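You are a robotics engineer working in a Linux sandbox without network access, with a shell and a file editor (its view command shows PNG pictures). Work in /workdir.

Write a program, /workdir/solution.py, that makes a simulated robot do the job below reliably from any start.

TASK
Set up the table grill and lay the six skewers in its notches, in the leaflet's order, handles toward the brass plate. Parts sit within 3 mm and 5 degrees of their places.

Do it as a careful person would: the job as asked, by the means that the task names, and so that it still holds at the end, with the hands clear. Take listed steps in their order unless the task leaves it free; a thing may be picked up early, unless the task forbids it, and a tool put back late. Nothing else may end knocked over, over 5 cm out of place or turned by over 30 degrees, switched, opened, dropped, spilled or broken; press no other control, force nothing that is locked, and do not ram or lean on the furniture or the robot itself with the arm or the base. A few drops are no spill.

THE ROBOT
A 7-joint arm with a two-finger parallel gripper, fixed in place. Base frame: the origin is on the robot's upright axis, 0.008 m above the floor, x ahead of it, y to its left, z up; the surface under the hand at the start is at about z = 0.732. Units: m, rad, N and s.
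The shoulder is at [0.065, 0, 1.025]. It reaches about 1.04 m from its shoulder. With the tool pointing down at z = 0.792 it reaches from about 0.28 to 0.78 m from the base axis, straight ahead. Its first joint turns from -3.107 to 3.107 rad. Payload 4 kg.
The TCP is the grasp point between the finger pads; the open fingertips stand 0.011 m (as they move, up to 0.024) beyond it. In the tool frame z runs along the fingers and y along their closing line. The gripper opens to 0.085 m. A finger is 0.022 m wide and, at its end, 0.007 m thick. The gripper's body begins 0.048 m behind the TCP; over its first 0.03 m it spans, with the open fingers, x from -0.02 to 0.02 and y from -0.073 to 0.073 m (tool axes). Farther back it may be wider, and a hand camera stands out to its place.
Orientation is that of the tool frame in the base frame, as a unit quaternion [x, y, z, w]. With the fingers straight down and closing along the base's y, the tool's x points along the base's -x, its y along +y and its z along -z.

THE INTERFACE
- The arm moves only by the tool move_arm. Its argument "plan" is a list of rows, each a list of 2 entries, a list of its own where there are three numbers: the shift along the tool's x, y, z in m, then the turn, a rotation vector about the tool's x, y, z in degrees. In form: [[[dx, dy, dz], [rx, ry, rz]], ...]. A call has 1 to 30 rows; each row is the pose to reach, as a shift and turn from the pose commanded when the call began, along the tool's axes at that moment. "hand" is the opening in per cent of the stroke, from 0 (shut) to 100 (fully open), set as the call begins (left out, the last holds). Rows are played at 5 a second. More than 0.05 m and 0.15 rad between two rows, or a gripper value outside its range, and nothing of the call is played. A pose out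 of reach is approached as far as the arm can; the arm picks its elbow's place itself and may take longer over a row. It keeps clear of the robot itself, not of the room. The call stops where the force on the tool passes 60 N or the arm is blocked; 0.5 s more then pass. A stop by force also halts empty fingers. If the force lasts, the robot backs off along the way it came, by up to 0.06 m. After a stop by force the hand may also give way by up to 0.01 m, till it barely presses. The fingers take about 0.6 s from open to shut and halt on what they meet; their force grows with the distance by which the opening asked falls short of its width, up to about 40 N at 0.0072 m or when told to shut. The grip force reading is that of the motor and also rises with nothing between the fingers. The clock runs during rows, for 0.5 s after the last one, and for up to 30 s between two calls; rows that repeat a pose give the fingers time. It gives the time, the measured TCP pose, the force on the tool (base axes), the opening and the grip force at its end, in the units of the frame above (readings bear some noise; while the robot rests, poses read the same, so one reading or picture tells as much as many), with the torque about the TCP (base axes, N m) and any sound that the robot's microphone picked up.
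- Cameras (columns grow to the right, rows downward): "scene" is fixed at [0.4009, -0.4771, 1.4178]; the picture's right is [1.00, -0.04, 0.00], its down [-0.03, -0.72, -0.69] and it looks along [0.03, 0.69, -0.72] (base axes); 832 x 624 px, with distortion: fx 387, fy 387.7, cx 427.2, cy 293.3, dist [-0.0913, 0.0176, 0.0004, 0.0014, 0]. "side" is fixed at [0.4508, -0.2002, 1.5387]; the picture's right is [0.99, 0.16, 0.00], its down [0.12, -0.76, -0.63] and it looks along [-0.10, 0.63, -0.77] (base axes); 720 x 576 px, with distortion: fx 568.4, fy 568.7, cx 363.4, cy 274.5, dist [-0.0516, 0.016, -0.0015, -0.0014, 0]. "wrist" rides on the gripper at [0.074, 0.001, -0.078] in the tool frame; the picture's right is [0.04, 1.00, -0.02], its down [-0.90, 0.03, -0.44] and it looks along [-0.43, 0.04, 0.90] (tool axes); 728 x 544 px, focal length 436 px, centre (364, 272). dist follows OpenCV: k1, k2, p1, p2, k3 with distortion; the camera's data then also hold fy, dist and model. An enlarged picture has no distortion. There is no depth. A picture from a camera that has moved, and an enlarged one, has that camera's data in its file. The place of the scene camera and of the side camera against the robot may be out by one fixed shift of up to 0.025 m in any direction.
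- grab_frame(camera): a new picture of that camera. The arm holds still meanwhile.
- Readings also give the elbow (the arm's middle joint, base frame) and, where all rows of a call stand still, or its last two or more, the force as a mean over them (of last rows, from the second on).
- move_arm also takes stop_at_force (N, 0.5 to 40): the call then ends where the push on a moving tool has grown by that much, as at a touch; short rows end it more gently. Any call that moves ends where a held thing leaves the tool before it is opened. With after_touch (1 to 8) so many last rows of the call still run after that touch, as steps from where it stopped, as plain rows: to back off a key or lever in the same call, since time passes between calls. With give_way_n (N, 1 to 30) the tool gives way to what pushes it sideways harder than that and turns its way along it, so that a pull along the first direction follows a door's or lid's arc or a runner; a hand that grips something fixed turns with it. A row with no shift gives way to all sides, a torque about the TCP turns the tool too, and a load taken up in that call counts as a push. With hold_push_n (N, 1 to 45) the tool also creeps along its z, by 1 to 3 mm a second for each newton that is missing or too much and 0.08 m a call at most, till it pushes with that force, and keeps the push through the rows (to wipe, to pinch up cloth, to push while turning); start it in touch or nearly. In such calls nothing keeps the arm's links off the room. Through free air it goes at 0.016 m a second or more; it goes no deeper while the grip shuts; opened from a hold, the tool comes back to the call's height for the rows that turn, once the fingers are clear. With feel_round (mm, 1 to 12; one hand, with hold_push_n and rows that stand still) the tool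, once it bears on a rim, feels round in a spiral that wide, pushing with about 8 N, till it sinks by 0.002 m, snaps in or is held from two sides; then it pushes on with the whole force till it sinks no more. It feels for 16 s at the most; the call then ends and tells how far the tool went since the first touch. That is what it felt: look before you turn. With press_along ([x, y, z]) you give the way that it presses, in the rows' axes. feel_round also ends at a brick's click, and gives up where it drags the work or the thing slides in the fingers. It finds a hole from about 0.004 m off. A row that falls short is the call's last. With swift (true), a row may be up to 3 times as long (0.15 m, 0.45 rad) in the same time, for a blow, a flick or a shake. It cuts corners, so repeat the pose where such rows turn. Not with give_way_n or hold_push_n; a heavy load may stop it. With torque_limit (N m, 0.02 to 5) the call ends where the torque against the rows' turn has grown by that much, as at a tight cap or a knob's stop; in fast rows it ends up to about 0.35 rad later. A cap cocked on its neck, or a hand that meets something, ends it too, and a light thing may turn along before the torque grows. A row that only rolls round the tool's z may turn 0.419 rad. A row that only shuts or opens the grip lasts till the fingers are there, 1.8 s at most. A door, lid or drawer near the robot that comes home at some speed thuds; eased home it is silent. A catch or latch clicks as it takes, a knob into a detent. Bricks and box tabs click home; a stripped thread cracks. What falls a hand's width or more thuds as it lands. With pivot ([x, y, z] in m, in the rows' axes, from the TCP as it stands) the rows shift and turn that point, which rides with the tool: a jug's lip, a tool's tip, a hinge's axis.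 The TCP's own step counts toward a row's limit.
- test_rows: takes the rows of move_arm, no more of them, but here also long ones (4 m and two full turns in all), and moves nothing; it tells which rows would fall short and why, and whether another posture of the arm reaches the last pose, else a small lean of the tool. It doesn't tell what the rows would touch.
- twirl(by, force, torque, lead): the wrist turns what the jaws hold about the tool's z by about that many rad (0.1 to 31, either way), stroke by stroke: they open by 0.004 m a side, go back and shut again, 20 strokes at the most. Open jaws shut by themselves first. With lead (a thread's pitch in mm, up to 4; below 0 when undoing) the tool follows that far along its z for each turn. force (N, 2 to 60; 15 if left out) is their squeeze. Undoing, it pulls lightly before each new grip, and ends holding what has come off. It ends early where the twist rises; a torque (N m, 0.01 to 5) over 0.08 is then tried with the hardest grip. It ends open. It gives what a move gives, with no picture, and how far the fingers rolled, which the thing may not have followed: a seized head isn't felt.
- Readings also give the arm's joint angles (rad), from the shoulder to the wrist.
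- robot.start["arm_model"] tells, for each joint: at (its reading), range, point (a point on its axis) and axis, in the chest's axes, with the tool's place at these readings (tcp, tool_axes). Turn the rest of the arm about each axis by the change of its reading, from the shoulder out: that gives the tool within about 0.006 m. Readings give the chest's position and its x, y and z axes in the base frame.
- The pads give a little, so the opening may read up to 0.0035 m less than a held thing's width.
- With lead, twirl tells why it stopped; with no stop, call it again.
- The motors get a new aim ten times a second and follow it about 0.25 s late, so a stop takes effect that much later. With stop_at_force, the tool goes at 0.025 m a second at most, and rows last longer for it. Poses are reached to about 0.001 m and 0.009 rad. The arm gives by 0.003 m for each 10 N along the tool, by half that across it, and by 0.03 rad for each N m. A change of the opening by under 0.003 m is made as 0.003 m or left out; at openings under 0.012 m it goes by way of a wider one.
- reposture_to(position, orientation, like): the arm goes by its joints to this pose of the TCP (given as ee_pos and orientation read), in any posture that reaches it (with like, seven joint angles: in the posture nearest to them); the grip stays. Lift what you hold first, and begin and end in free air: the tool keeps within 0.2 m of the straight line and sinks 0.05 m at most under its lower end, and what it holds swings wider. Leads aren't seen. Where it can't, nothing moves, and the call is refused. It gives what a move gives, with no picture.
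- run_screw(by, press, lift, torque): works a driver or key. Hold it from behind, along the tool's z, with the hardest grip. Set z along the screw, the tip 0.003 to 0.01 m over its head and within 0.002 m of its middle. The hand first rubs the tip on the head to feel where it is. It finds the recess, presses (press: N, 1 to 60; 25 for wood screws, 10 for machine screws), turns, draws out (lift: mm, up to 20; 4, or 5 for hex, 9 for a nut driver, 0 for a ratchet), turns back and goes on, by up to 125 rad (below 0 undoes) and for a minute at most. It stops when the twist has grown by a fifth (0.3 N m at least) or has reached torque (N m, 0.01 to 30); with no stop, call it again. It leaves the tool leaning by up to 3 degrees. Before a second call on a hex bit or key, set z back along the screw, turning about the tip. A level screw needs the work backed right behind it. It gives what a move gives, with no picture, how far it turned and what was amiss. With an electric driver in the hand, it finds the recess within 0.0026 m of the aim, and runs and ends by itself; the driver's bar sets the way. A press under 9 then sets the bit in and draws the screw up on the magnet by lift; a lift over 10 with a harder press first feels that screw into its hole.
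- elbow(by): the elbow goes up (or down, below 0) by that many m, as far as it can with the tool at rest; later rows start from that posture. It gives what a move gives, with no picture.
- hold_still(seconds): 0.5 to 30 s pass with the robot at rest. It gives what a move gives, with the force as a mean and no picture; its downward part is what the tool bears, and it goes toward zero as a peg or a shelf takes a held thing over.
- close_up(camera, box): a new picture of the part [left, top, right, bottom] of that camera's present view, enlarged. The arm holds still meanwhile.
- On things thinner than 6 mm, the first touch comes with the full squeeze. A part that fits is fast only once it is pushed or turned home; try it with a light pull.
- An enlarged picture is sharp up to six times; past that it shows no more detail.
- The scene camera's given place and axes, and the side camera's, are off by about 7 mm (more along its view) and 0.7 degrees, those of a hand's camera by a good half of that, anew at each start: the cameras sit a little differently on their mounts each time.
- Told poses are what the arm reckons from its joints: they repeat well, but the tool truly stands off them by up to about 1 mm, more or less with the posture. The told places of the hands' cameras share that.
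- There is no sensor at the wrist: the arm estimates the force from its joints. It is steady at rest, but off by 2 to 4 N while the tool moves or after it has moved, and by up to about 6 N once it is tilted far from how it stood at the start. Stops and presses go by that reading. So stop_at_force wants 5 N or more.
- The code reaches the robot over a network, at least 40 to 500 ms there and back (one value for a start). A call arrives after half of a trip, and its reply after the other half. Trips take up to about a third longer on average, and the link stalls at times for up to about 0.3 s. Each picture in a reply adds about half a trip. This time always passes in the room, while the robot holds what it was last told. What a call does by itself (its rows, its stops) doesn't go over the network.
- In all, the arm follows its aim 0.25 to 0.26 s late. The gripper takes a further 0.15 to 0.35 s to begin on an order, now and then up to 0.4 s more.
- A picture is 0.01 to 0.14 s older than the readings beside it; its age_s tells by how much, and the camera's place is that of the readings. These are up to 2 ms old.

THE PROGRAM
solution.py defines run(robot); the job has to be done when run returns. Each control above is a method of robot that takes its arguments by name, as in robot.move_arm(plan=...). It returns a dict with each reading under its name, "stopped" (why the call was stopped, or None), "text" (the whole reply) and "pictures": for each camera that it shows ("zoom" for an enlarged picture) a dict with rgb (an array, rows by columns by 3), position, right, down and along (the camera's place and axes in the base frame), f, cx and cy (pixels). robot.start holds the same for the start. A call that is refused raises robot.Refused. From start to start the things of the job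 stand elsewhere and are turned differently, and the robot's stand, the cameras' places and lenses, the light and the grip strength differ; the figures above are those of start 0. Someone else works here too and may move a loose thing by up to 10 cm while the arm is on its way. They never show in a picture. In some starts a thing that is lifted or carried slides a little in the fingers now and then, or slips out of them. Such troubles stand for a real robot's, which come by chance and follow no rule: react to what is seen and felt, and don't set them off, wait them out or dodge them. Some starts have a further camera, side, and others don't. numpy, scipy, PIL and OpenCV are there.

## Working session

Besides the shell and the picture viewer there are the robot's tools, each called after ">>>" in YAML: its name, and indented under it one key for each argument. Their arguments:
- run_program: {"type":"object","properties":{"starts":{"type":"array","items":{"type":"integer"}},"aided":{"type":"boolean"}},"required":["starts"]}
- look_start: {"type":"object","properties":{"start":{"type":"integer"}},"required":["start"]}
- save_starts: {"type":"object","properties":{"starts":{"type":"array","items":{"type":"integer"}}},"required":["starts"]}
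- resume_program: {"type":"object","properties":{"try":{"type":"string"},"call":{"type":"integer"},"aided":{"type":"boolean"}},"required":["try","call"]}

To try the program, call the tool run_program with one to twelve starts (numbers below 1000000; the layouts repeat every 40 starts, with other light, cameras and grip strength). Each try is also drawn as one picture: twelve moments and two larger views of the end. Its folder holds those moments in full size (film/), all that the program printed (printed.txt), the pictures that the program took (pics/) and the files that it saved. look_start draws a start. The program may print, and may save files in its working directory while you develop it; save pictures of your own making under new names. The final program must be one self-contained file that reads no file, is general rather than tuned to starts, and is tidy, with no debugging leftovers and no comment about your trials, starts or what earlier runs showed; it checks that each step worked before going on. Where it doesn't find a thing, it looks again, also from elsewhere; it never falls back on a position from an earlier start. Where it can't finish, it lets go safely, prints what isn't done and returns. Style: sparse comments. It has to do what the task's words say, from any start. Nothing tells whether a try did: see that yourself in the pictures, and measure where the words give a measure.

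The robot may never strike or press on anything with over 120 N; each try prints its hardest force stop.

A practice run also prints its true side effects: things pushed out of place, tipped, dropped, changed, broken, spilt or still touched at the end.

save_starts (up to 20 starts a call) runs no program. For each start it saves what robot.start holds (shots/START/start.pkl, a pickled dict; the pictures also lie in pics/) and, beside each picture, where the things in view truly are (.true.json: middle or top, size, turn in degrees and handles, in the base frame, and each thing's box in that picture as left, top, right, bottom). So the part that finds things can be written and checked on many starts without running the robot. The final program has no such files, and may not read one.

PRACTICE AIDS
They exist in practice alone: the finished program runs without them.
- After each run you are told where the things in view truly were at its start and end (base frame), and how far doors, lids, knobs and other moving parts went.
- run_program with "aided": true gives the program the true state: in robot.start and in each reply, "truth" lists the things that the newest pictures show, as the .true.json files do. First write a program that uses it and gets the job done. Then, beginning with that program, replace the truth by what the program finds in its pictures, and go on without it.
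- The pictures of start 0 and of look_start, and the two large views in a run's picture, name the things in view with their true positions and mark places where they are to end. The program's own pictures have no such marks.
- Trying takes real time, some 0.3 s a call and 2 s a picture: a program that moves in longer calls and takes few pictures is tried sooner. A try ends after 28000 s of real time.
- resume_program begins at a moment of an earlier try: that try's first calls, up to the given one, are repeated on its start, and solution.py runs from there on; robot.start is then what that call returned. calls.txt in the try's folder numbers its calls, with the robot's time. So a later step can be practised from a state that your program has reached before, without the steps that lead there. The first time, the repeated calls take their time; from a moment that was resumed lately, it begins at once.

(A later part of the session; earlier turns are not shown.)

>>> run_program:
  starts: [4031,4014,4020,4000,4012,4025,4039,4003,4032,4005,4009,4036]

```text
start 4031: the program ran to its end; ended at 699 s after 428 calls; force stops 0; side effects: none; picture: runs/048_start4031/film.png
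truly, at the start (base frame, m): table grill middle [0.335, 0.591, 0.772], turned -45.0 degrees; charcoal basket middle [-0.029, 0.543, 0.755], turned 169.0 degrees; charcoal basket middle [0.471, 0.222, 0.755], turned 121.0 degrees; notched rail middle [0.143, 0.371, 0.743], turned -26.0 degrees; notched rail middle [0.21, 0.452, 0.743], turned 129.0 degrees; mince skewer middle [0.047, 0.713, 0.745], turned 141.0 degrees; chicken skewer middle [0.104, 0.689, 0.745], turned 130.0 degrees; pepper skewer middle [0.552, 0.426, 0.745], turned 138.0 degrees; mince skewer middle [0.571, 0.365, 0.745], turned 130.0 degrees; chicken skewer middle [0.002, 0.731, 0.745], turned -54.0 degrees; pepper skewer middle [0.518, 0.457, 0.745], turned -40.0 degrees
truly, at the end (base frame, m): table grill middle [0.335, 0.591, 0.772], turned -45.0 degrees; charcoal basket middle [0.29, 0.635, 0.78], turned 136.0 degrees; charcoal basket middle [0.379, 0.547, 0.78], turned 135.0 degrees; notched rail middle [0.297, 0.553, 0.815], turned -44.0 degrees; notched rail middle [0.373, 0.63, 0.815], turned 136.0 degrees; mince skewer middle [0.25, 0.641, 0.819], turned -45.0 degrees; chicken skewer middle [0.277, 0.614, 0.819], turned -45.0 degrees; pepper skewer middle [0.386, 0.506, 0.819], turned -44.0 degrees; mince skewer middle [0.331, 0.561, 0.819], turned -44.0 degrees; chicken skewer middle [0.359, 0.534, 0.819], turned -45.0 degrees; pepper skewer middle [0.304, 0.587, 0.819], turned -44.0 degrees; grill leaflet middle [0.352, 0.828, 0.863], turned -26.0 degrees; oblong plate middle [0.053, 0.712, 0.734], turned -35.0 degrees
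The grill is set up and the six skewers lie in its notches.

start 4014: the program ran to its end; ended at 698 s after 495 calls; force stops 0; side effects: none; picture: runs/048_start4014/film.png
truly, at the start (base frame, m): table grill middle [0.403, 0.607, 0.781], turned -62.0 degrees; charcoal basket middle [0.082, 0.579, 0.762], turned -44.0 degrees; charcoal basket middle [0.465, 0.264, 0.762], turned -34.0 degrees; notched rail middle [0.24, 0.425, 0.75], turned -55.0 degrees; notched rail middle [0.264, 0.498, 0.75], turned -46.0 degrees; mince skewer middle [0.615, 0.418, 0.752], turned -7.0 degrees; chicken skewer middle [0.548, 0.417, 0.752], turned -6.0 degrees; pepper skewer middle [0.104, 0.771, 0.752], turned 146.0 degrees; mince skewer middle [0.156, 0.752, 0.752], turned 134.0 degrees; chicken skewer middle [0.659, 0.433, 0.752], turned 179.0 degrees; pepper skewer middle [0.172, 0.71, 0.752], turned 131.0 degrees
truly, at the end (base frame, m): table grill middle [0.403, 0.607, 0.781], turned -62.0 degrees; charcoal basket middle [0.373, 0.666, 0.789], turned -61.0 degrees; charcoal basket middle [0.434, 0.549, 0.789], turned -62.0 degrees; notched rail middle [0.352, 0.58, 0.826], turned -62.0 degrees; notched rail middle [0.453, 0.634, 0.826], turned -62.0 degrees; mince skewer middle [0.389, 0.576, 0.83], turned -62.0 degrees; chicken skewer middle [0.352, 0.648, 0.83], turned -62.0 degrees; pepper skewer middle [0.427, 0.505, 0.83], turned -62.0 degrees; mince skewer middle [0.333, 0.684, 0.83], turned -62.0 degrees; chicken skewer middle [0.408, 0.541, 0.83], turned -62.0 degrees; pepper skewer middle [0.37, 0.612, 0.83], turned -62.0 degrees; oblong plate middle [0.148, 0.759, 0.74], turned -36.0 degrees; grill leaflet middle [0.605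, 0.753, 0.87], turned -36.0 degrees
skewer 1 (mince): it slipped out of the fingers.
skewer 1 (mince): it slipped out of the fingers.
The grill is set up and the six skewers lie in its notches.

start 4020: the program ran to its end; ended at 777 s after 484 calls; force stops 0; side effects: none; picture: runs/048_start4020/film.png
truly, at the start (base frame, m): table grill middle [0.5, 0.403, 0.789], turned 132.0 degrees; charcoal basket middle [0.202, 0.511, 0.772], turned -163.0 degrees; charcoal basket middle [0.54, 0.082, 0.772], turned -33.0 degrees; notched rail middle [0.344, 0.304, 0.76], turned -44.0 degrees; notched rail middle [0.443, 0.274, 0.76], turned -52.0 degrees; mince skewer middle [0.668, 0.173, 0.762], turned -30.0 degrees; chicken skewer middle [0.34, 0.629, 0.762], turned 111.0 degrees; pepper skewer middle [0.341, 0.672, 0.762], turned 111.0 degrees; mince skewer middle [0.702, 0.153, 0.762], turned 140.0 degrees; chicken skewer middle [0.637, 0.213, 0.762], turned 145.0 degrees; pepper skewer middle [0.393, 0.594, 0.762], turned -51.0 degrees; oblong plate middle [0.684, 0.186, 0.751], turned -40.0 degrees; triangle pastry middle [0.718, -0.074, 0.762], turned -29.0 degrees; round biscuit middle [0.764, -0.022, 0.762], turned -41.0 degrees; long blue dish middle [0.764, -0.022, 0.753], turned -41.0 degrees
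truly, at the end (base frame, m): table grill middle [0.5, 0.403, 0.789], turned 132.0 degrees; charcoal basket middle [0.459, 0.449, 0.796], turned 132.0 degrees; charcoal basket middle [0.541, 0.358, 0.796], turned -48.0 degrees; notched rail middle [0.461, 0.368, 0.83], turned -48.0 degrees; notched rail middle [0.539, 0.438, 0.83], turned 132.0 degrees; mince skewer middle [0.58, 0.35, 0.834], turned 132.0 degrees; chicken skewer middle [0.48, 0.46, 0.834], turned 132.0 degrees; pepper skewer middle [0.457, 0.488, 0.834], turned 132.0 degrees; mince skewer middle [0.505, 0.433, 0.834], turned 132.0 degrees; chicken skewer middle [0.555, 0.378, 0.834], turned 132.0 degrees; pepper skewer middle [0.53, 0.405, 0.834], turned 132.0 degrees; grill leaflet middle [0.713, 0.552, 0.881], turned -49.0 degrees; oblong plate middle [0.684, 0.186, 0.751], turned -40.0 degrees; oblong plate middle [0.357, 0.636, 0.751], turned -66.0 degrees
basket 1: it slipped out of the fingers.
basket 1: it is no longer where it was seen.
The grill is set up and the six skewers lie in its notches.

start 4000: the program ran to its end; ended at 800 s after 439 calls; force stops 0; side effects: none; picture: runs/048_start4000/film.png
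truly, at the start (base frame, m): table grill middle [0.366, 0.538, 0.773], turned -21.0 degrees; charcoal basket middle [-0.001, 0.569, 0.756], turned 35.0 degrees; charcoal basket middle [0.541, 0.181, 0.756], turned 139.0 degrees; notched rail middle [0.22, 0.373, 0.744], turned -34.0 degrees; notched rail middle [0.254, 0.421, 0.744], turned -45.0 degrees; mince skewer middle [0.195, 0.693, 0.746], turned -34.0 degrees; chicken skewer middle [0.561, 0.377, 0.746], turned 149.0 degrees; pepper skewer middle [0.091, 0.737, 0.746], turned 139.0 degrees; mince skewer middle [0.643, 0.338, 0.746], turned 142.0 degrees; chicken skewer middle [0.13, 0.7, 0.746], turned 144.0 degrees; pepper skewer middle [0.605, 0.383, 0.746], turned 156.0 degrees; oblong plate middle [0.14, 0.712, 0.735], turned -36.0 degrees
truly, at the end (base frame, m): table grill middle [0.366, 0.538, 0.773], turned -21.0 degrees; charcoal basket middle [0.306, 0.56, 0.781], turned -21.0 degrees; charcoal basket middle [0.424, 0.515, 0.781], turned 159.0 degrees; notched rail middle [0.346, 0.487, 0.816], turned 159.0 degrees; notched rail middle [0.385, 0.589, 0.816], turned 159.0 degrees; mince skewer middle [0.267, 0.548, 0.82], turned -21.0 degrees; chicken skewer middle [0.409, 0.494, 0.82], turned -21.0 degrees; pepper skewer middle [0.446, 0.481, 0.82], turned -21.0 degrees; mince skewer middle [0.374, 0.507, 0.82], turned -21.0 degrees; chicken skewer middle [0.303, 0.536, 0.82], turned -21.0 degrees; pepper skewer middle [0.338, 0.521, 0.82], turned -20.0 degrees; grill leaflet middle [0.466, 0.807, 0.864], turned -33.0 degrees; oblong plate middle [0.14, 0.712, 0.735], turned -36.0 degrees
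basket 1: it is no longer where it was seen.
The grill is set up and the six skewers lie in its notches.

start 4012: the program ran to its end; ended at 623 s after 413 calls; force stops 0; side effects: none; picture: runs/048_start4012/film.png
truly, at the start (base frame, m): table grill middle [0.394, 0.418, 0.791], turned -44.0 degrees; charcoal basket middle [0.048, 0.514, 0.772], turned -40.0 degrees; charcoal basket middle [0.417, 0.04, 0.772], turned -64.0 degrees; notched rail middle [0.243, 0.312, 0.76], turned -43.0 degrees; notched rail middle [0.289, 0.33, 0.76], turned -47.0 degrees; mince skewer middle [0.531, 0.206, 0.762], turned -51.0 degrees; chicken skewer middle [0.231, 0.623, 0.762], turned -37.0 degrees; pepper skewer middle [0.251, 0.587, 0.762], turned -39.0 degrees; mince skewer middle [0.18, 0.643, 0.762], turned -41.0 degrees; chicken skewer middle [0.567, 0.18, 0.762], turned 126.0 degrees; pepper skewer middle [0.578, 0.134, 0.762], turned -54.0 degrees
truly, at the end (base frame, m): table grill middle [0.394, 0.418, 0.791], turned -44.0 degrees; charcoal basket middle [0.346, 0.465, 0.799], turned -44.0 degrees; charcoal basket middle [0.443, 0.372, 0.799], turned -44.0 degrees; notched rail middle [0.353, 0.377, 0.836], turned -44.0 degrees; notched rail middle [0.434, 0.46, 0.836], turned -44.0 degrees; mince skewer middle [0.39, 0.385, 0.841], turned -44.0 degrees; chicken skewer middle [0.332, 0.442, 0.841], turned -44.0 degrees; pepper skewer middle [0.361, 0.414, 0.841], turned -44.0 degrees; mince skewer middle [0.302, 0.471, 0.841], turned -44.0 degrees; chicken skewer middle [0.42, 0.358, 0.841], turned -44.0 degrees; pepper skewer middle [0.449, 0.329, 0.841], turned -44.0 degrees; oblong plate middle [0.221, 0.615, 0.75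], turned -49.0 degrees; grill leaflet middle [0.556, 0.661, 0.879], turned -51.0 degrees
The grill is set up and the six skewers lie in its notches.

start 4025: the program ran to its end; ended at 645 s after 465 calls; force stops 0; side effects: none; picture: runs/048_start4025/film.png
truly, at the start (base frame, m): table grill middle [0.397, 0.486, 0.789], turned -37.0 degrees; charcoal basket middle [0.006, 0.508, 0.771], turned -42.0 degrees; charcoal basket middle [0.49, 0.106, 0.771], turned 131.0 degrees; notched rail middle [0.292, 0.231, 0.76], turned -52.0 degrees; notched rail middle [0.266, 0.401, 0.76], turned 166.0 degrees; mince skewer middle [0.518, 0.316, 0.762], turned -45.0 degrees; chicken skewer middle [0.565, 0.276, 0.762], turned 130.0 degrees; pepper skewer middle [0.187, 0.617, 0.762], turned 148.0 degrees; mince skewer middle [0.122, 0.624, 0.762], turned 148.0 degrees; chicken skewer middle [0.212, 0.575, 0.762], turned 146.0 degrees; pepper skewer middle [0.614, 0.268, 0.762], turned 129.0 degrees; oblong plate middle [0.174, 0.609, 0.751], turned -34.0 degrees
truly, at the end (base frame, m): table grill middle [0.397, 0.486, 0.789], turned -37.0 degrees; charcoal basket middle [0.348, 0.524, 0.796], turned -37.0 degrees; charcoal basket middle [0.447, 0.448, 0.796], turned 143.0 degrees; notched rail middle [0.364, 0.443, 0.831], turned -37.0 degrees; notched rail middle [0.43, 0.529, 0.831], turned -37.0 degrees; mince skewer middle [0.397, 0.455, 0.836], turned -37.0 degrees; chicken skewer middle [0.428, 0.432, 0.836], turned -37.0 degrees; pepper skewer middle [0.367, 0.478, 0.836], turned -37.0 degrees; mince skewer middle [0.305, 0.524, 0.836], turned -37.0 degrees; chicken skewer middle [0.337, 0.501, 0.836], turned -37.0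 degrees; pepper skewer middle [0.457, 0.409, 0.836], turned -37.0 degrees; grill leaflet middle [0.592, 0.623, 0.88], turned -39.0 degrees; oblong plate middle [0.575, 0.287, 0.751], turned -45.0 degrees; oblong plate middle [0.174, 0.609, 0.751], turned -34.0 degrees
The grill is set up and the six skewers lie in its notches.

start 4039: the program ran to its end; ended at 599 s after 432 calls; force stops 0; side effects: none; picture: runs/048_start4039/film.png
truly, at the start (base frame, m): table grill middle [0.426, 0.485, 0.789], turned -22.0 degrees; charcoal basket middle [0.095, 0.474, 0.771], turned -137.0 degrees; charcoal basket middle [0.479, 0.233, 0.771], turned -36.0 degrees; notched rail middle [0.254, 0.354, 0.76], turned -23.0 degrees; notched rail middle [0.385, 0.372, 0.76], turned -16.0 degrees; mince skewer middle [0.202, 0.617, 0.762], turned -29.0 degrees; chicken skewer middle [0.751, 0.358, 0.762], turned 164.0 degrees; pepper skewer middle [0.161, 0.65, 0.762], turned 151.0 degrees; mince skewer middle [0.7, 0.361, 0.762], turned 156.0 degrees; chicken skewer middle [0.645, 0.357, 0.762], turned 174.0 degrees; pepper skewer middle [0.26, 0.588, 0.762], turned 151.0 degrees; oblong plate middle [0.209, 0.631, 0.751], turned -32.0 degrees
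truly, at the end (base frame, m): table grill middle [0.426, 0.485, 0.789], turned -22.0 degrees; charcoal basket middle [0.369, 0.509, 0.796], turned 158.0 degrees; charcoal basket middle [0.483, 0.462, 0.796], turned -22.0 degrees; notched rail middle [0.406, 0.436, 0.83], turned -22.0 degrees; notched rail middle [0.447, 0.534, 0.83], turned -22.0 degrees; mince skewer middle [0.331, 0.498, 0.834], turned -22.0 degrees; chicken skewer middle [0.469, 0.442, 0.834], turned -22.0 degrees; pepper skewer middle [0.504, 0.426, 0.834], turned -22.0 degrees; mince skewer middle [0.434, 0.455, 0.834], turned -23.0 degrees; chicken skewer middle [0.365, 0.484, 0.834], turned -23.0 degrees; pepper skewer middle [0.399, 0.469, 0.834], turned -22.0 degrees; oblong plate middle [0.209, 0.631, 0.751], turned -32.0 degrees; grill leaflet middle [0.548, 0.738, 0.881], turned -29.0 degrees
basket 2: it is no longer where it was seen.
The grill is set up and the six skewers lie in its notches.

start 4003: the program ran to its end; ended at 629 s after 416 calls; force stops 0; side effects: none; picture: runs/048_start4003/film.png
truly, at the start (base frame, m): table grill middle [0.541, 0.469, 0.774], turned -61.0 degrees; charcoal basket middle [0.187, 0.527, 0.757], turned 158.0 degrees; charcoal basket middle [0.459, 0.157, 0.757], turned -131.0 degrees; notched rail middle [0.302, 0.33, 0.746], turned -56.0 degrees; notched rail middle [0.392, 0.385, 0.746], turned -76.0 degrees; mince skewer middle [0.618, 0.255, 0.747], turned 119.0 degrees; chicken skewer middle [0.673, 0.172, 0.747], turned -62.0 degrees; pepper skewer middle [0.282, 0.69, 0.747], turned 136.0 degrees; mince skewer middle [0.388, 0.622, 0.747], turned -59.0 degrees; chicken skewer middle [0.338, 0.666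, 0.747], turned 142.0 degrees; pepper skewer middle [0.646, 0.214, 0.747], turned 108.0 degrees
truly, at the end (base frame, m): table grill middle [0.541, 0.469, 0.774], turned -61.0 degrees; charcoal basket middle [0.512, 0.523, 0.781], turned 119.0 degrees; charcoal basket middle [0.569, 0.416, 0.781], turned -61.0 degrees; notched rail middle [0.495, 0.444, 0.815], turned -61.0 degrees; notched rail middle [0.587, 0.495, 0.815], turned -61.0 degrees; mince skewer middle [0.53, 0.441, 0.819], turned -61.0 degrees; chicken skewer middle [0.548, 0.41, 0.819], turned -61.0 degrees; pepper skewer middle [0.565, 0.376, 0.819], turned -61.0 degrees; mince skewer middle [0.476, 0.538, 0.819], turned -61.0 degrees; chicken skewer middle [0.493, 0.506, 0.819], turned -61.0 degrees; pepper skewer middle [0.512, 0.475, 0.819], turned -61.0 degrees; grill leaflet middle [0.717, 0.627, 0.866], turned -55.0 degrees; oblong plate middle [0.342, 0.655, 0.736], turned -49.0 degrees
The grill is set up and the six skewers lie in its notches.

start 4032: the program ran to its end; ended at 2362 s after 1563 calls; force stops 0; side effects: none; picture: runs/048_start4032/film.png
truly, at the start (base frame, m): table grill middle [0.553, 0.437, 0.789], turned -66.0 degrees; charcoal basket middle [0.238, 0.554, 0.77], turned -58.0 degrees; charcoal basket middle [0.548, 0.089, 0.77], turned -156.0 degrees; notched rail middle [0.473, 0.358, 0.758], turned -65.0 degrees; notched rail middle [0.418, 0.292, 0.758], turned -76.0 degrees; mince skewer middle [0.442, 0.678, 0.76], turned 108.0 degrees; chicken skewer middle [0.411, 0.711, 0.76], turned 109.0 degrees; pepper skewer middle [0.446, 0.636, 0.76], turned 110.0 degrees; mince skewer middle [0.768, 0.153, 0.76], turned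 114.0 degrees; chicken skewer middle [0.751, 0.195, 0.76], turned 121.0 degrees; pepper skewer middle [0.701, 0.246, 0.76], turned -61.0 degrees; triangle pastry middle [0.692, -0.009, 0.758], turned -94.0 degrees; round biscuit middle [0.763, -0.031, 0.759], turned -106.0 degrees; long blue dish middle [0.763, -0.031, 0.749], turned -106.0 degrees; crescent pastry middle [0.842, -0.053, 0.76], turned -121.0 degrees; oblong plate middle [0.737, 0.199, 0.748], turned -57.0 degrees
truly, at the end (base frame, m): table grill middle [0.553, 0.437, 0.789], turned -66.0 degrees; charcoal basket middle [0.526, 0.498, 0.796], turned -66.0 degrees; charcoal basket middle [0.581, 0.377, 0.796], turned -66.0 degrees; notched rail middle [0.605, 0.461, 0.833], turned -66.0 degrees; notched rail middle [0.501, 0.414, 0.833], turned -66.0 degrees; mince skewer middle [0.537, 0.409, 0.838], turned -66.0 degrees; chicken skewer middle [0.505, 0.482, 0.838], turned -66.0 degrees; pepper skewer middle [0.522, 0.445, 0.838], turned -65.0 degrees; mince skewer middle [0.768, 0.153, 0.76], turned 114.0 degrees; chicken skewer middle [0.555, 0.372, 0.838], turned -66.0 degrees; pepper skewer middle [0.571, 0.335, 0.838], turned -66.0 degrees; oblong plate middle [0.442, 0.677, 0.748], turned -59.0 degrees; grill leaflet middle [0.84, 0.523, 0.877], turned -60.0 degrees
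skewer 1 (mince): it slipped out of the fingers.
skewer 1 (mince): it slipped out of the fingers.
skewer 1 (mince): it slipped out of the fingers.
skewer 1 (mince): it slipped out of the fingers.
skewer 1 (mince): it slipped out of the fingers.
skewer 1 (mince): it slipped out of the fingers.
skewer 1 (mince): it slipped out of the fingers.
skewer 1 (mince): it slipped out of the fingers.
skewer 1 (mince): it slipped out of the fingers.
skewer 1 (mince): it slipped out of the fingers.
skewer 1 (mince): it slipped out of the fingers.
skewer 1 (mince): it slipped out of the fingers.
skewer 1 (mince): it slipped out of the fingers.
skewer 1 (mince): it slipped out of the fingers.
skewer 2 (chicken): the fingers met something.
skewer 2 (chicken): the fingers met something.
skewer 4 (mince): it slipped out of the fingers.
skewer 4 (mince): it slipped out of the fingers.
skewer 4 (mince): it slipped out of the fingers.
Stopped: not every skewer could be placed. Not done: skewer 1 (mince).

start 4005: the program ran to its end; ended at 612 s after 414 calls; force stops 0; side effects: none; picture: runs/048_start4005/film.png
truly, at the start (base frame, m): table grill middle [0.478, 0.402, 0.777], turned 131.0 degrees; charcoal basket middle [0.111, 0.473, 0.76], turned -137.0 degrees; charcoal basket middle [0.446, 0.067, 0.76], turned -160.0 degrees; notched rail middle [0.26, 0.251, 0.748], turned 136.0 degrees; notched rail middle [0.397, 0.293, 0.748], turned -37.0 degrees; mince skewer middle [0.625, 0.197, 0.75], turned -35.0 degrees; chicken skewer middle [0.642, 0.155, 0.75], turned 141.0 degrees; pepper skewer middle [0.323, 0.559, 0.75], turned 149.0 degrees; mince skewer middle [0.246, 0.627, 0.75], turned 155.0 degrees; chicken skewer middle [0.293, 0.609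, 0.75], turned -39.0 degrees; pepper skewer middle [0.575, 0.203, 0.75], turned -45.0 degrees; oblong plate middle [0.625, 0.189, 0.739], turned -34.0 degrees; triangle pastry middle [0.661, -0.008, 0.75], turned -61.0 degrees; round biscuit middle [0.726, 0.011, 0.75], turned -73.0 degrees; long blue dish middle [0.726, 0.011, 0.74], turned -73.0 degrees
truly, at the end (base frame, m): table grill middle [0.478, 0.402, 0.777], turned 131.0 degrees; charcoal basket middle [0.438, 0.449, 0.784], turned 131.0 degrees; charcoal basket middle [0.518, 0.355, 0.784], turned -49.0 degrees; notched rail middle [0.439, 0.367, 0.819], turned 131.0 degrees; notched rail middle [0.519, 0.436, 0.819], turned 131.0 degrees; mince skewer middle [0.559, 0.346, 0.823], turned 131.0 degrees; chicken skewer middle [0.534, 0.374, 0.823], turned 131.0 degrees; pepper skewer middle [0.437, 0.489, 0.823], turned 131.0 degrees; mince skewer middle [0.485, 0.432, 0.823], turned 131.0 degrees; chicken skewer middle [0.461, 0.46, 0.823], turned 131.0 degrees; pepper skewer middle [0.51, 0.403, 0.823], turned 131.0 degrees; grill leaflet middle [0.691, 0.53, 0.869], turned -50.0 degrees; oblong plate middle [0.625, 0.189, 0.739], turned -34.0 degrees; oblong plate middle [0.294, 0.6, 0.739], turned -39.0 degrees
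The grill is set up and the six skewers lie in its notches.

start 4009: the program ran to its end; ended at 637 s after 412 calls; force stops 0; side effects: none; picture: runs/048_start4009/film.png
truly, at the start (base frame, m): table grill middle [0.555, 0.146, 0.786], turned 60.0 degrees; charcoal basket middle [0.335, 0.41, 0.769], turned 94.0 degrees; charcoal basket middle [0.361, -0.214, 0.769], turned -72.0 degrees; notched rail middle [0.302, 0.206, 0.758], turned -83.0 degrees; notched rail middle [0.389, 0.097, 0.758], turned -103.0 degrees; mince skewer middle [0.518, 0.392, 0.76], turned 88.0 degrees; chicken skewer middle [0.528, -0.123, 0.76], turned 108.0 degrees; pepper skewer middle [0.495, 0.435, 0.76], turned 97.0 degrees; mince skewer middle [0.556, -0.153, 0.76], turned 108.0 degrees; chicken skewer middle [0.517, 0.488, 0.76], turned 90.0 degrees; pepper skewer middle [0.521, -0.071, 0.76], turned -66.0 degrees; oblong plate middle [0.541, -0.107, 0.749], turned -72.0 degrees; crescent pastry middle [0.602, -0.271, 0.761], turned -78.0 degrees; round biscuit middle [0.533, -0.306, 0.76], turned -63.0 degrees; long blue dish middle [0.533, -0.306, 0.75], turned -63.0 degrees; triangle pastry middle [0.47, -0.336, 0.76], turned -51.0 degrees
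truly, at the end (base frame, m): table grill middle [0.555, 0.146, 0.786], turned 60.0 degrees; charcoal basket middle [0.585, 0.198, 0.793], turned 60.0 degrees; charcoal basket middle [0.525, 0.093, 0.793], turned -120.0 degrees; notched rail middle [0.509, 0.172, 0.827], turned -120.0 degrees; notched rail middle [0.601, 0.12, 0.827], turned -120.0 degrees; mince skewer middle [0.585, 0.15, 0.832], turned 61.0 degrees; chicken skewer middle [0.548, 0.086, 0.832], turned 60.0 degrees; pepper skewer middle [0.621, 0.215, 0.832], turned 60.0 degrees; mince skewer middle [0.531, 0.053, 0.832], turned 60.0 degrees; chicken skewer middle [0.603, 0.183, 0.832], turned 60.0 degrees; pepper skewer middle [0.565, 0.118, 0.832], turned 60.0 degrees; oblong plate middle [0.541, -0.107, 0.749], turned -72.0 degrees; grill leaflet middle [0.796, 0.268, 0.878], turned -83.0 degrees; oblong plate middle [0.518, 0.432, 0.749], turned -85.0 degrees
The grill is set up and the six skewers lie in its notches.

start 4036: the program ran to its end; ended at 733 s after 485 calls; force stops 0; side effects: none; picture: runs/048_start4036/film.png
truly, at the start (base frame, m): table grill middle [0.553, 0.336, 0.791], turned -57.0 degrees; charcoal basket middle [0.422, 0.178, 0.773], turned -62.0 degrees; charcoal basket middle [0.523, -0.095, 0.773], turned -54.0 degrees; notched rail middle [0.241, 0.319, 0.762], turned 122.0 degrees; notched rail middle [0.324, 0.127, 0.762], turned 125.0 degrees; mince skewer middle [0.626, 0.087, 0.763], turned -67.0 degrees; chicken skewer middle [0.366, 0.475, 0.763], turned 123.0 degrees; pepper skewer middle [0.691, 0.036, 0.763], turned -56.0 degrees; mince skewer middle [0.327, 0.551, 0.763], turned -49.0 degrees; chicken skewer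 middle [0.654, 0.057, 0.763], turned 122.0 degrees; pepper skewer middle [0.336, 0.516, 0.763], turned -56.0 degrees; oblong plate middle [0.35, 0.512, 0.752], turned -52.0 degrees
truly, at the end (base frame, m): table grill middle [0.553, 0.336, 0.791], turned -57.0 degrees; charcoal basket middle [0.519, 0.388, 0.798], turned -57.0 degrees; charcoal basket middle [0.587, 0.284, 0.798], turned -57.0 degrees; notched rail middle [0.599, 0.366, 0.833], turned 123.0 degrees; notched rail middle [0.508, 0.307, 0.833], turned -57.0 degrees; mince skewer middle [0.543, 0.307, 0.837], turned -57.0 degrees; chicken skewer middle [0.502, 0.371, 0.837], turned -57.0 degrees; pepper skewer middle [0.585, 0.244, 0.837], turned -57.0 degrees; mince skewer middle [0.481, 0.403, 0.837], turned -58.0 degrees; chicken skewer middle [0.564, 0.275, 0.837], turned -57.0 degrees; pepper skewer middle [0.524, 0.34, 0.837], turned -57.0 degrees; grill leaflet middle [0.731, 0.413, 0.882], turned -54.0 degrees; oblong plate middle [0.35, 0.512, 0.752], turned -52.0 degrees
truly, parts that move: white pastry box inner wall turns from 90 (shut) to 0 (open) degrees: 0 at the start, 0 to 0 on the way, 0 at the end
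rail 2: it is no longer where it was seen.
skewer 1 (mince): it slipped out of the fingers.
The grill is set up and the six skewers lie in its notches.
```

```bash
cd /workdir && cat > dev/ends/048.txt <<'E'
4031 g .335 .591 .772 -45; b .29 .635 .78 136; b .379 .547 .78 135; r .297 .553 .815 -44; r .373 .63 .815 136; m .25 .641 .819 -45; c .277 .614 .819 -45; p .386 .506 .819 -44; m .331 .561 .819 -44; c .359 .534 .819 -45; p .304 .587 .819 -44
4014 g .403 .607 .781 -62; b .373 .666 .789 -61; b .434 .549 .789 -62; r .352 .58 .826 -62; r .453 .634 .826 -62; m .389 .576 .83 -62; c .352 .648 .83 -62; p .427 .505 .83 -62; m .333 .684 .83 -62; c .408 .541 .83 -62; p .37 .612 .83 -62
4020 g .5 .403 .789 132; b .459 .449 .796 132; b .541 .358 .796 -48; r .461 .368 .83 -48; r .539 .438 .83 132; m .58 .35 .834 132; c .48 .46 .834 132; p .457 .488 .834 132; m .505 .433 .834 132; c .555 .378 .834 132; p .53 .405 .834 132
4000 g .366 .538 .773 -21; b .306 .56 .781 -21; b .424 .515 .781 159; r .346 .487 .816 159; r .385 .589 .816 159; m .267 .548 .82 -21; c .409 .494 .82 -21; p .446 .481 .82 -21; m .374 .507 .82 -21; c .303 .536 .82 -21; p .338 .521 .82 -20
4012 g .394 .418 .791 -44; b .346 .465 .799 -44; b .443 .372 .799 -44; r .353 .377 .836 -44; r .434 .46 .836 -44; m .39 .385 .841 -44; c .332 .442 .841 -44; p .361 .414 .841 -44; m .302 .471 .841 -44; c .42 .358 .841 -44; p .449 .329 .841 -44
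4025 g .397 .486 .789 -37; b .348 .524 .796 -37; b .447 .448 .796 143; r .364 .443 .831 -37; r .43 .529 .831 -37; m .397 .455 .836 -37; c .428 .432 .836 -37; p .367 .478 .836 -37; m .305 .524 .836 -37; c .337 .501 .836 -37; p .457 .409 .836 -37
4039 g .426 .485 .789 -22; b .369 .509 .796 158; b .483 .462 .796 -22; r .406 .436 .83 -22; r .447 .534 .83 -22; m .331 .498 .834 -22; c .469 .442 .834 -22; p .504 .426 .834 -22; m .434 .455 .834 -23; c .365 .484 .834 -23; p .399 .469 .834 -22
4003 g .541 .469 .774 -61; b .512 .523 .781 119; b .569 .416 .781 -61; r .495 .444 .815 -61; r .587 .495 .815 -61; m .53 .441 .819 -61; c .548 .41 .819 -61; p .565 .376 .819 -61; m .476 .538 .819 -61; c .493 .506 .819 -61; p .512 .475 .819 -61
4032 g .553 .437 .789 -66; b .526 .498 .796 -66; b .581 .377 .796 -66; r .605 .461 .833 -66; r .501 .414 .833 -66; m .537 .409 .838 -66; c .505 .482 .838 -66; p .522 .445 .838 -65; m .768 .153 .76 114; c .555 .372 .838 -66; p .571 .335 .838 -66
4005 g .478 .402 .777 131; b .438 .449 .784 131; b .518 .355 .784 -49; r .439 .367 .819 131; r .519 .436 .819 131; m .559 .346 .823 131; c .534 .374 .823 131; p .437 .489 .823 131; m .485 .432 .823 131; c .461 .46 .823 131; p .51 .403 .823 131
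4009 g .555 .146 .786 60; b .585 .198 .793 60; b .525 .093 .793 -120; r .509 .172 .827 -120; r .601 .12 .827 -120; m .585 .15 .832 61; c .548 .086 .832 60; p .621 .215 .832 60; m .531 .053 .832 60; c .603 .183 .832 60; p .565 .118 .832 60
4036 g .553 .336 .791 -57; b .519 .388 .798 -57; b .587 .284 .798 -57; r .599 .366 .833 123; r .508 .307 .833 -57; m .543 .307 .837 -57; c .502 .371 .837 -57; p .585 .244 .837 -57; m .481 .403 .837 -58; c .564 .275 .837 -57; p .524 .34 .837 -57
E
python dev/ends.py 048
ls runs/048_start4032 | head; ls runs/048_start4032/pics | wc -l; head -5 runs/048_start4032/calls.txt | cut -c1-300; cat src/40_arm.py
```

```text
4031 k0.957 OK   0.6 0.9 0.5 0.8 0.2 0.1 0.3 0.9 0.8 0.4 | raw max 1.1 mm, yaw 1
4014 k1.007 OK   1.0 0.5 0.7 0.5 0.6 0.7 1.3 1.5 0.9 1.1 | raw max 1.5 mm, yaw 1
4020 k0.927 OK   0.5 0.9 0.5 0.5 0.8 0.8 0.6 0.7 0.7 1.6 | raw max 1.6 mm, yaw 0
4000 k0.957 OK   1.4 1.0 0.6 0.7 1.6 0.7 1.8 1.8 2.1 0.7 | raw max 2.0 mm, yaw 1
4012 k1.017 OK   0.6 1.0 0.6 1.1 1.3 0.3 0.6 0.7 1.0 0.3 | raw max 1.3 mm, yaw 0
4025 k0.950 OK   0.7 0.7 0.4 0.4 2.0 0.5 0.5 0.5 0.6 0.7 | raw max 1.6 mm, yaw 0
4039 k0.933 OK   0.7 0.7 0.9 0.7 1.2 1.0 1.6 1.3 1.1 1.8 | raw max 2.2 mm, yaw 1
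4003 k0.923 OK   0.8 1.0 1.0 0.3 1.0 1.1 1.2 1.1 1.6 1.0 | raw max 1.4 mm, yaw 0
4032 k1.003 FAIL 1.4 1.2 0.9 0.9 119.2 0.8 0.8 1.3 0.7 0.4 | raw max 119.4 mm, yaw 1
4005 k0.937 OK   0.5 0.5 1.5 0.9 2.0 1.6 1.7 1.1 1.4 1.8 | raw max 2.5 mm, yaw 0
4009 k0.927 OK   0.3 1.0 0.4 0.4 1.5 0.4 1.5 0.7 0.5 0.6 | raw max 2.1 mm, yaw 1
4036 k0.953 OK   0.7 0.7 0.9 0.9 1.1 1.1 2.4 0.9 0.9 1.5 | raw max 2.3 mm, yaw 1
calls.txt
film
film.png
pics
printed.txt
solution.py
506
1 8.7 s reposture_to
2 10.0 s move_arm
3 11.2 s hold_still
4 11.3 s grab_frame
5 16.1 s move_arm

# ---------------------------------------------------------------- the arm

DOWN = np.diag([1.0, -1.0, -1.0, 1.0])
FOLDED = 0.255


def split(pose):
    """A tool's orientation as a yaw, and a lean about a level axis that turns with the yaw."""
    upright = pose @ DOWN
    _, _, z, w = Rotation.from_matrix(upright[:3, :3]).as_quat()
    yaw = 2 * np.arctan2(z, w)
    return yaw, turn_of(frame(turn=-UP * yaw) @ upright)


def joint_screws(start, joints):
    """The motion that each of joints 2 to 6 gives the hand in this posture, in the base frame."""
    model, link, screws = start["arm_model"], frame(start["chest position"]), []
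    for angle, at, point, axis in zip(joints, model["at"], model["point"], model["axis"]):
        direction = link[:3, :3] @ axis
        screws.append([*np.cross(apply(link, point), direction), *direction])
        link = link @ frame(turn=np.multiply(axis, angle - at), pivot=point)
    return np.array(screws[1:6])


class Arm:
    def __init__(self, robot):
        self.robot, self.correction, self.held_width = robot, UNCORRECTED, None
        start, model = robot.start, robot.start["arm_model"]
        joints = np.array(model["point"])
        self.shoulder = np.array(start["chest position"]) + [*joints[0, :2], joints[1, 2]]
        self.upper_arm, self.forearm = np.linalg.norm(joints[3] - joints[1]), np.linalg.norm(joints[5] - joints[3])
        self.hand_length, self.most_bend = np.linalg.norm(model["tcp"] - joints[5]), model["range"][5][1] - 3 * DEG
        self.note(start)
        self.command = self.told
        self.mount = inverse(self.pose) @ camera_pose(start["pictures"]["wrist"])

    def note(self, reply):
        self.told = frame(reply["ee_pos"], Rotation.from_quat(reply["orientation"]).as_rotvec())
        self.opening, self.squeeze, self.joints = reply["width"], reply["gripper_force"], reply["joint angles"]
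        self.screws = joint_screws(self.robot.start, self.joints)

    @property
    def pose(self):
        return joint_bias(self.screws, self.correction) @ self.told

    @property
    def aim(self):
        return joint_bias(self.screws, self.correction) @ self.command

    def rest(self):
        self.note(self.robot.hold_still(seconds=0.5))

    def look(self):
        """Pictures are older than the readings, so the arm comes to rest first."""
        self.rest()
        picture = self.robot.grab_frame(camera="wrist")["pictures"]["wrist"]
        return View(picture, self.told, self.screws, self.opening, self.correction)

    def polar(self, point):
        x, y = (point - self.shoulder)[:2]
        return np.hypot(x, y), np.arctan2(y, x)

    def wrist(self, pose):
        return pose[:3, 3] - self.hand_length * pose[:3, 2]

    def spare_reach(self, pose):
        """About how much farther out the arm could hold this pose, for its length and its wrist's bend."""
        line = self.wrist(pose) - self.shoulder
        span = np.linalg.norm(line)
        cosine = (span ** 2 + self.forearm ** 2 - self.upper_arm ** 2) / (2 * span * self.forearm)
        slope = np.arcsin(line[2] / span) - np.arccos(np.clip(cosine, -1, 1))
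        bend = np.arccos(np.clip((np.cos(slope) * unit(line * [1, 1, 0]) + np.sin(slope) * UP) @ pose[:3, 2], -1, 1))
        return min(self.upper_arm + self.forearm - 4 * MM - span, 0.1 * (self.most_bend - bend))

    def twist(self, pose):
        """About what the last joint reads at this pose: nought with the camera on the far side."""
        return wrap(split(pose)[0] - self.polar(self.wrist(pose))[1])

    def facing(self, point, twist, lean):
        """A tool orientation for working at a point, with the fingers leaning away from the robot."""
        azimuth = self.polar(point)[1]
        return frame(turn=heading(azimuth - np.pi / 2) * lean) @ frame(turn=UP * (azimuth + twist)) @ DOWN

    def with_camera_at(self, eye, orientation, spare=0.012):
        return self.within_reach(frame(eye - (orientation @ self.mount)[:3, 3]) @ orientation, spare)

    def within_reach(self, pose, spare=0.0):
        """The pose, shifted toward the robot or away from it as far as need be."""
        inward = -heading(self.polar(self.wrist(pose))[1])
        for _ in range(30):
            too_far = spare - self.spare_reach(pose)
            too_near = spare + FOLDED - np.linalg.norm(self.wrist(pose) - self.shoulder)
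            if max(too_far, too_near) < 0.05 * MM:
                break
            pose = frame(inward * (-too_near if too_near > 0 else 0.7 * too_far)) @ pose
        return pose

    def play(self, poses, **options):
        """Run through these poses; tells why the arm stopped short, if it did."""
        commands = self.command @ inverse(self.aim) @ poses
        for first in range(0, len(poses), 30):
            chunk = commands[first:first + 30]
            plan = [[step[:3, 3].tolist(), (turn_of(step) / DEG).tolist()] for step in inverse(self.command) @ chunk]
            try:
                reply = self.robot.move_arm(plan=plan, **options)
            except self.robot.Refused as refusal:
                raise Trouble(f"a move was refused ({refusal})") from refusal
            self.note(reply)
            shift, turn = apart(self.told, chunk[-1])
            fell_short = "out of reach" in reply["text"] or shift > 8 * MM or turn > 3 * DEG
            stopped = reply["stopped"] or ("out of reach: " + reply["text"] if fell_short else None)
            self.command = self.told if stopped else chunk[-1]
            if self.held_width and not self.feels(self.held_width):
                self.held_width = None
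                raise Trouble("it slipped out of the fingers")
            if stopped:
                return stopped
        return None

    def steady_squeeze(self):
        readings = []
        for _ in range(4):
            self.rest()
            readings.append(self.squeeze)
        return np.mean(readings[1:])

    def feels(self, width):
        """Whether the fingers press on something of about this width."""
        for _ in range(8):
            if self.opening > width / 3 and self.squeeze > 0.45:
                return True
            self.rest()
        return False

    @staticmethod
    def line(start, end, stride=0.035, swing=0.12):
        shift, turn = apart(start, end)
        count = max(1, int(np.ceil(max(shift / stride, turn / swing))))
        step = inverse(start) @ end
        return [start @ frame(step[:3, 3] * i / count, turn_of(step) * i / count) for i in range(1, count + 1)]

    def move(self, target, stride=0.035, **options):
        return self.play(self.line(self.aim, target, stride), **options)

    def route(self, target, height, radius):
        """Go up to a height, draw in to a radius, swing round the base, and come down on the target."""
        def state(pose, twist):
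            distance, azimuth = self.polar(pose[:3, 3])
            yaw, lean = split(pose)
            return np.array([distance, azimuth, pose[2, 3], twist + wrap(yaw - azimuth - twist), *lean])

        def pose_at(s):
            place = [*(self.shoulder + s[0] * heading(s[1]))[:2], s[2]]
            return self.within_reach(frame(place, UP * (s[1] + s[3])) @ frame(turn=s[4:]) @ DOWN)

        start = state(self.aim, self.joints[6] + wrap(self.twist(self.aim) - self.joints[6]))
        end = state(target, self.twist(target))
        if abs(end[3] - start[3]) > 340 * DEG and abs(self.twist(target)) > 172 * DEG:
            end[3] = start[3] + wrap(end[3] - start[3])
        corners = [start, start.copy(), start.copy(), end.copy(), end.copy(), end]
        for corner in corners[1:5]:
            corner[2] = max(corner[2], height)
        if abs(end[3] - start[3]) > 30 * DEG or abs(end[1] - start[1]) > 10 * DEG:
            for corner in corners[2:4]:
                corner[0] = min(corner[0], radius + 0.7 * (corner[2] - height))
        poses = [self.aim]
        for a, b in zip(corners, corners[1:]):
            count = int(np.ceil(np.linalg.norm((b - a) / [0.035, 0.06, 0.035, 0.115, 0.1, 0.1, 0.1]) - 1e-6))
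            for i in range(1, count + 1):
                poses += self.line(poses[-1], pose_at(a + (b - a) * i / count), 0.048, 0.145)
        return poses[1:] + self.line(poses[-1], target)

    def settle(self, target, points, tolerance):
        """Correct the aim until these points, fixed to the tool, stand where the target puts them."""
        for _ in range(3):
            if np.linalg.norm((apply(self.pose, points) - apply(target, points))[:, :2], axis=1).max() < tolerance:
                break
            error = inverse(self.pose) @ target
            self.move(self.aim @ frame(0.7 * error[:3, 3], 0.7 * turn_of(error)))

    def grip(self, opening):
        self.play([self.aim], hand=float(np.clip(100 * opening / STROKE, 0, 100)))

    def release(self, opening):
        self.held_width = None
        for _ in range(3):
            self.grip(opening)
            if self.opening > opening - 2.5 * MM:
                return
        raise Trouble("the fingers did not open")

    def unfold(self):
        """Take an elbow-up posture, clear of the robot's mast, that leaves the last joint half a turn each way."""
        for limit, (radius, rise) in itertools.product((50, 30, 10), ((0.48, 0.15), (0.55, 0.2))):
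            azimuth = np.clip(self.polar(self.pose[:3, 3])[1], -limit * DEG, limit * DEG)
            place = self.shoulder + radius * heading(azimuth) + rise * UP
            target = frame(place) @ self.facing(place, 0, 20 * DEG)
            with contextlib.suppress(self.robot.Refused):
                reply = self.robot.reposture_to(position=place.tolist(), like=[azimuth, 0.2, 0, 1.3, 0, 1.2, 0],
                                                orientation=Rotation.from_matrix(target[:3, :3]).as_quat().tolist())
                self.note(reply)
                self.command = self.told if reply["stopped"] else target
                if not reply["stopped"]:
                    return
        raise Trouble("the arm found no way into its working posture")
```

```bash
cd /workdir && cat src/65_transfer.py
```

```text
# ---------------------------------------------------------------- moving one part

IN_HAND = {"skewer": (0.5, 0.5, 1, 0, 1, 0.7, 0), "basket": (3, 1, 2, 0.3, 3, 1, 0), "rail": (3, 1, 3, 0.3, 3, 1, 0)}
SLID_SKEWER = (1, 0.5, 2, 0, 3, 0.7, 0)
STILL_THERE = {"skewer": 0.42, "basket": 0.45, "rail": 0.6}
NUDGES = ((0, 0), (0, 0), (1.2, 0), (-1.2, 0), (0, 1.2), (0, -1.2))


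class Transfer:
    """Once taken, the held part has its pose in tool axes. The goal is in the grill's frame."""

    def __init__(self, scene, thing, grasp, goal=None, entry=0.0):
        self.scene, self.arm, self.thing, self.grasp = scene, scene.arm, thing, grasp
        self.goal, self.entry, self.held = goal, entry, None

    def still_there(self):
        seen = fit([self.arm.look()], self.thing, (1, 1, 0, 0, 0, 0.5, 0), 3 * MM)
        dbg('still there', chk(seen))
        if seen.support < STILL_THERE[seen.shape.name]:
            raise Trouble("it is no longer where it was seen")

    def approach(self):
        arm, target = self.arm, self.thing.pose @ self.grasp.hold
        arm.grip(self.grasp.opening)
        self.scene.go(arm.within_reach(drawn_back(target, 0.04)))
        self.still_there()
        if arm.move(target, 4 * MM, stop_at_force=7) and apart(arm.pose, target)[0] > 2.5 * MM:
            raise Trouble("the fingers met something")
        self.still_there()

    def pinch(self):
        """Food bears a few newtons only, so the fingers close just far enough to touch it."""
        for less in np.geomspace(0.9, 4.5, 10):
            self.arm.grip(self.grasp.width - less * MM)
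            squeeze = self.arm.steady_squeeze()
            dbg('pinch', less, self.arm.opening, squeeze)
            if squeeze > 0.6:
                return
            self.arm.release(self.grasp.opening)
        raise Trouble("the fingers closed on nothing")

    def take(self):
        arm, thing, grasp = self.arm, self.thing, self.grasp
        self.approach()
        if thing.shape is SKEWER:
            self.pinch()
        else:
            arm.grip(0)
        off = (inverse(arm.pose) @ thing.pose @ grasp.hold)[:3, 3]
        dbg('width', arm.opening, arm.squeeze, (off * 1e3).round(1))
        if abs(arm.opening - grasp.width) > 5 * MM:
            raise Trouble("the fingers did not close on it")
        arm.held_width, self.held = arm.opening, thing.at(frame(off * [1, 0, 1]) @ inverse(grasp.settled))

    def inspect(self):
        """See how the part sits in the fingers now; gives the view with the part blanked out."""
        view, pivot, name = self.arm.look(), self.grasp.pivot, self.held.shape.name
        guess = self.held.at(view.tool @ self.held.pose)
        seen = fit([view], guess, IN_HAND[name], 2.5 * MM, pivot)
        leeway, margin = (SLID_SKEWER, 0.25) if name == "skewer" else (IN_HAND[name], 0.02)
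        slides = [frame(-UP * drop * MM, (0, pitch * DEG, 0), pivot)
                  for drop in range(-3, 16, 3) for pitch in either_way(6, 12, 18)]
        slid = best_seen(fit([view], guess.at(guess.pose @ slide), leeway, 2.5 * MM, pivot) for slide in slides)
        if slid.support > seen.support + margin:
            dbg('SLID', round(seen.support, 2), round(slid.support, 2))
            seen = slid
        dbg('in hand', (apply(inverse(guess.pose) @ seen.pose, pivot) * 1e3 - pivot * 1e3).round(1), (turn_of(inverse(guess.pose) @ seen.pose) / DEG).round(1), chk(seen), self.arm.squeeze)
        if seen.support > 0.4:
            self.held = seen.at(inverse(view.tool) @ seen.pose)
        for box in seen.boxes():
            view.hide(box)
        return view

    def seated(self):
        """The tool's pose that seats the part as it is held now."""
        grasp = self.grasp._replace(settled=inverse(self.held.pose))
        tool = choose_tilt(self.arm, grasp, self.scene.grill.pose @ self.goal, self.entry, self.scene.obstacles())[1]
        if tool is None:
            raise Trouble("it cannot be set down as it is held")
        return tool

    def ends(self):
        return self.held.point([(x, 0, 0) for x in self.held.shape.solids[0, :, 0] / MM])

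    def bring(self):
        """Carry the part over the grill, and check both there."""
        arm, scene = self.arm, self.scene
        arm.move(arm.within_reach(raised(arm.aim, 0.03)), 0.01)
        hover, load = raised(self.seated(), self.entry + 0.07), np.vstack(self.held.boxes())
        if self.grasp.grip is GRIPS[RAIL]:
            hover[:3, 3] += (scene.grill.place - hover[:3, 3] + 0.07 * hover[:3, 0]) * [1, 1, 0] + 0.02 * UP
        hanging = max(-(load @ tool[2, :3]).min() for tool in (arm.pose, hover))
        scene.go(arm.within_reach(hover), hanging, load)
        grill = fit([self.inspect()], scene.grill, (1, 1, 0, 0, 0, 0.4, 0), 2 * MM)
        dbg('check grill', chk(grill))
        if grill.seen > 0.1 and grill.support < 0.4:
            raise Trouble("the grill is no longer where it was seen")
        if grill.seen > 0.35:
            scene.grill = grill

    def lower(self, nudge):
        """Lower the part into its place; tells whether it went all the way."""
        arm, entry = self.arm, self.entry
        arm.move(arm.within_reach(raised(self.seated(), entry + 0.03)), 0.025)
        arm.move(arm.within_reach(raised(self.seated(), entry + 0.008)), 0.012)
        self.inspect()
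        target = frame(self.scene.grill.pose[:3, :2] @ nudge * MM) @ self.seated()
        above, due = arm.within_reach(raised(target, entry + 3 * MM)), apply(target, self.ends())
        arm.move(above, 0.006)
        arm.settle(above, self.ends(), 0.5 * MM)
        arm.move(raised(arm.aim, -entry - 3.5 * MM), 2.5 * MM, stop_at_force=8)
        dbg('down', ((apply(arm.pose, self.ends()) - due) @ self.scene.grill.pose[:3, :3] * 1e3).round(1).tolist(), 'slant %.0f' % (np.arccos(-target[2, 2]) / DEG))
        if self.grasp.grip is GRIPS[RAIL]:
            self.inspect()
        dbg('gap %.1f' % ((apply(arm.pose, self.ends()) - due)[:, 2].max() * 1e3))
        if (apply(arm.pose, self.ends()) - due)[:, 2].max() < 5 * MM:
            return True
        arm.move(arm.within_reach(raised(arm.aim, entry + 0.008)), 0.006)
        return False

    def put_back(self):
        arm, target = self.arm, self.thing.pose @ inverse(self.held.pose)
        self.scene.go(arm.within_reach(raised(target, 0.06)), 0.08)
        arm.move(arm.within_reach(raised(target, 0.03)))
        arm.move(target, 3 * MM, stop_at_force=8)

    def let_go(self):
        self.arm.release(self.grasp.opening)
        self.arm.move(self.arm.within_reach(drawn_back(self.arm.aim, 0.035)), 0.012)

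    def carry(self):
        """Whatever happens, the hand ends empty and the part's likely whereabouts are noted."""
        scene, thing = self.scene, self.thing
        try:
            self.take()
            scene.loose.remove(thing)
            self.bring()
            if not any(self.lower(nudge) for nudge in NUDGES):
                raise Trouble("it did not go into its place")
            scene.note([thing.at(scene.grill.pose @ self.goal)])
        except Trouble:
            if self.arm.held_width:
                scene.note([thing])
                self.put_back()
            elif self.held:
                scene.suspect(thing.at(self.arm.pose @ self.held.pose))
                scene.suspect(thing)
            raise
        finally:
            self.let_go()

    def slide(self, distance):
        """Shift the part sideways where it lies: a skewer between loose fingers, a rail under shut ones."""
        arm, thing = self.arm, self.thing
        shift = frame(heading(yaw_of(thing.pose) + np.pi / 2) * distance)
        try:
            self.approach()
            if thing.shape is SKEWER:
                take_up_play = frame(turn=UP * np.sign(distance) * 12 * DEG, pivot=apply(thing.pose, self.grasp.pivot))
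                arm.grip(self.grasp.width + 2 * MM)
                arm.move(arm.within_reach(shift @ take_up_play @ arm.aim), 3 * MM, stop_at_force=6)
            else:
                arm.move(raised(arm.aim, -5 * MM), MM, stop_at_force=15)
                arm.move(arm.within_reach(shift @ arm.aim), 2 * MM, stop_at_force=15)
            thing.pose = shift @ thing.pose
        finally:
            self.let_go()
```

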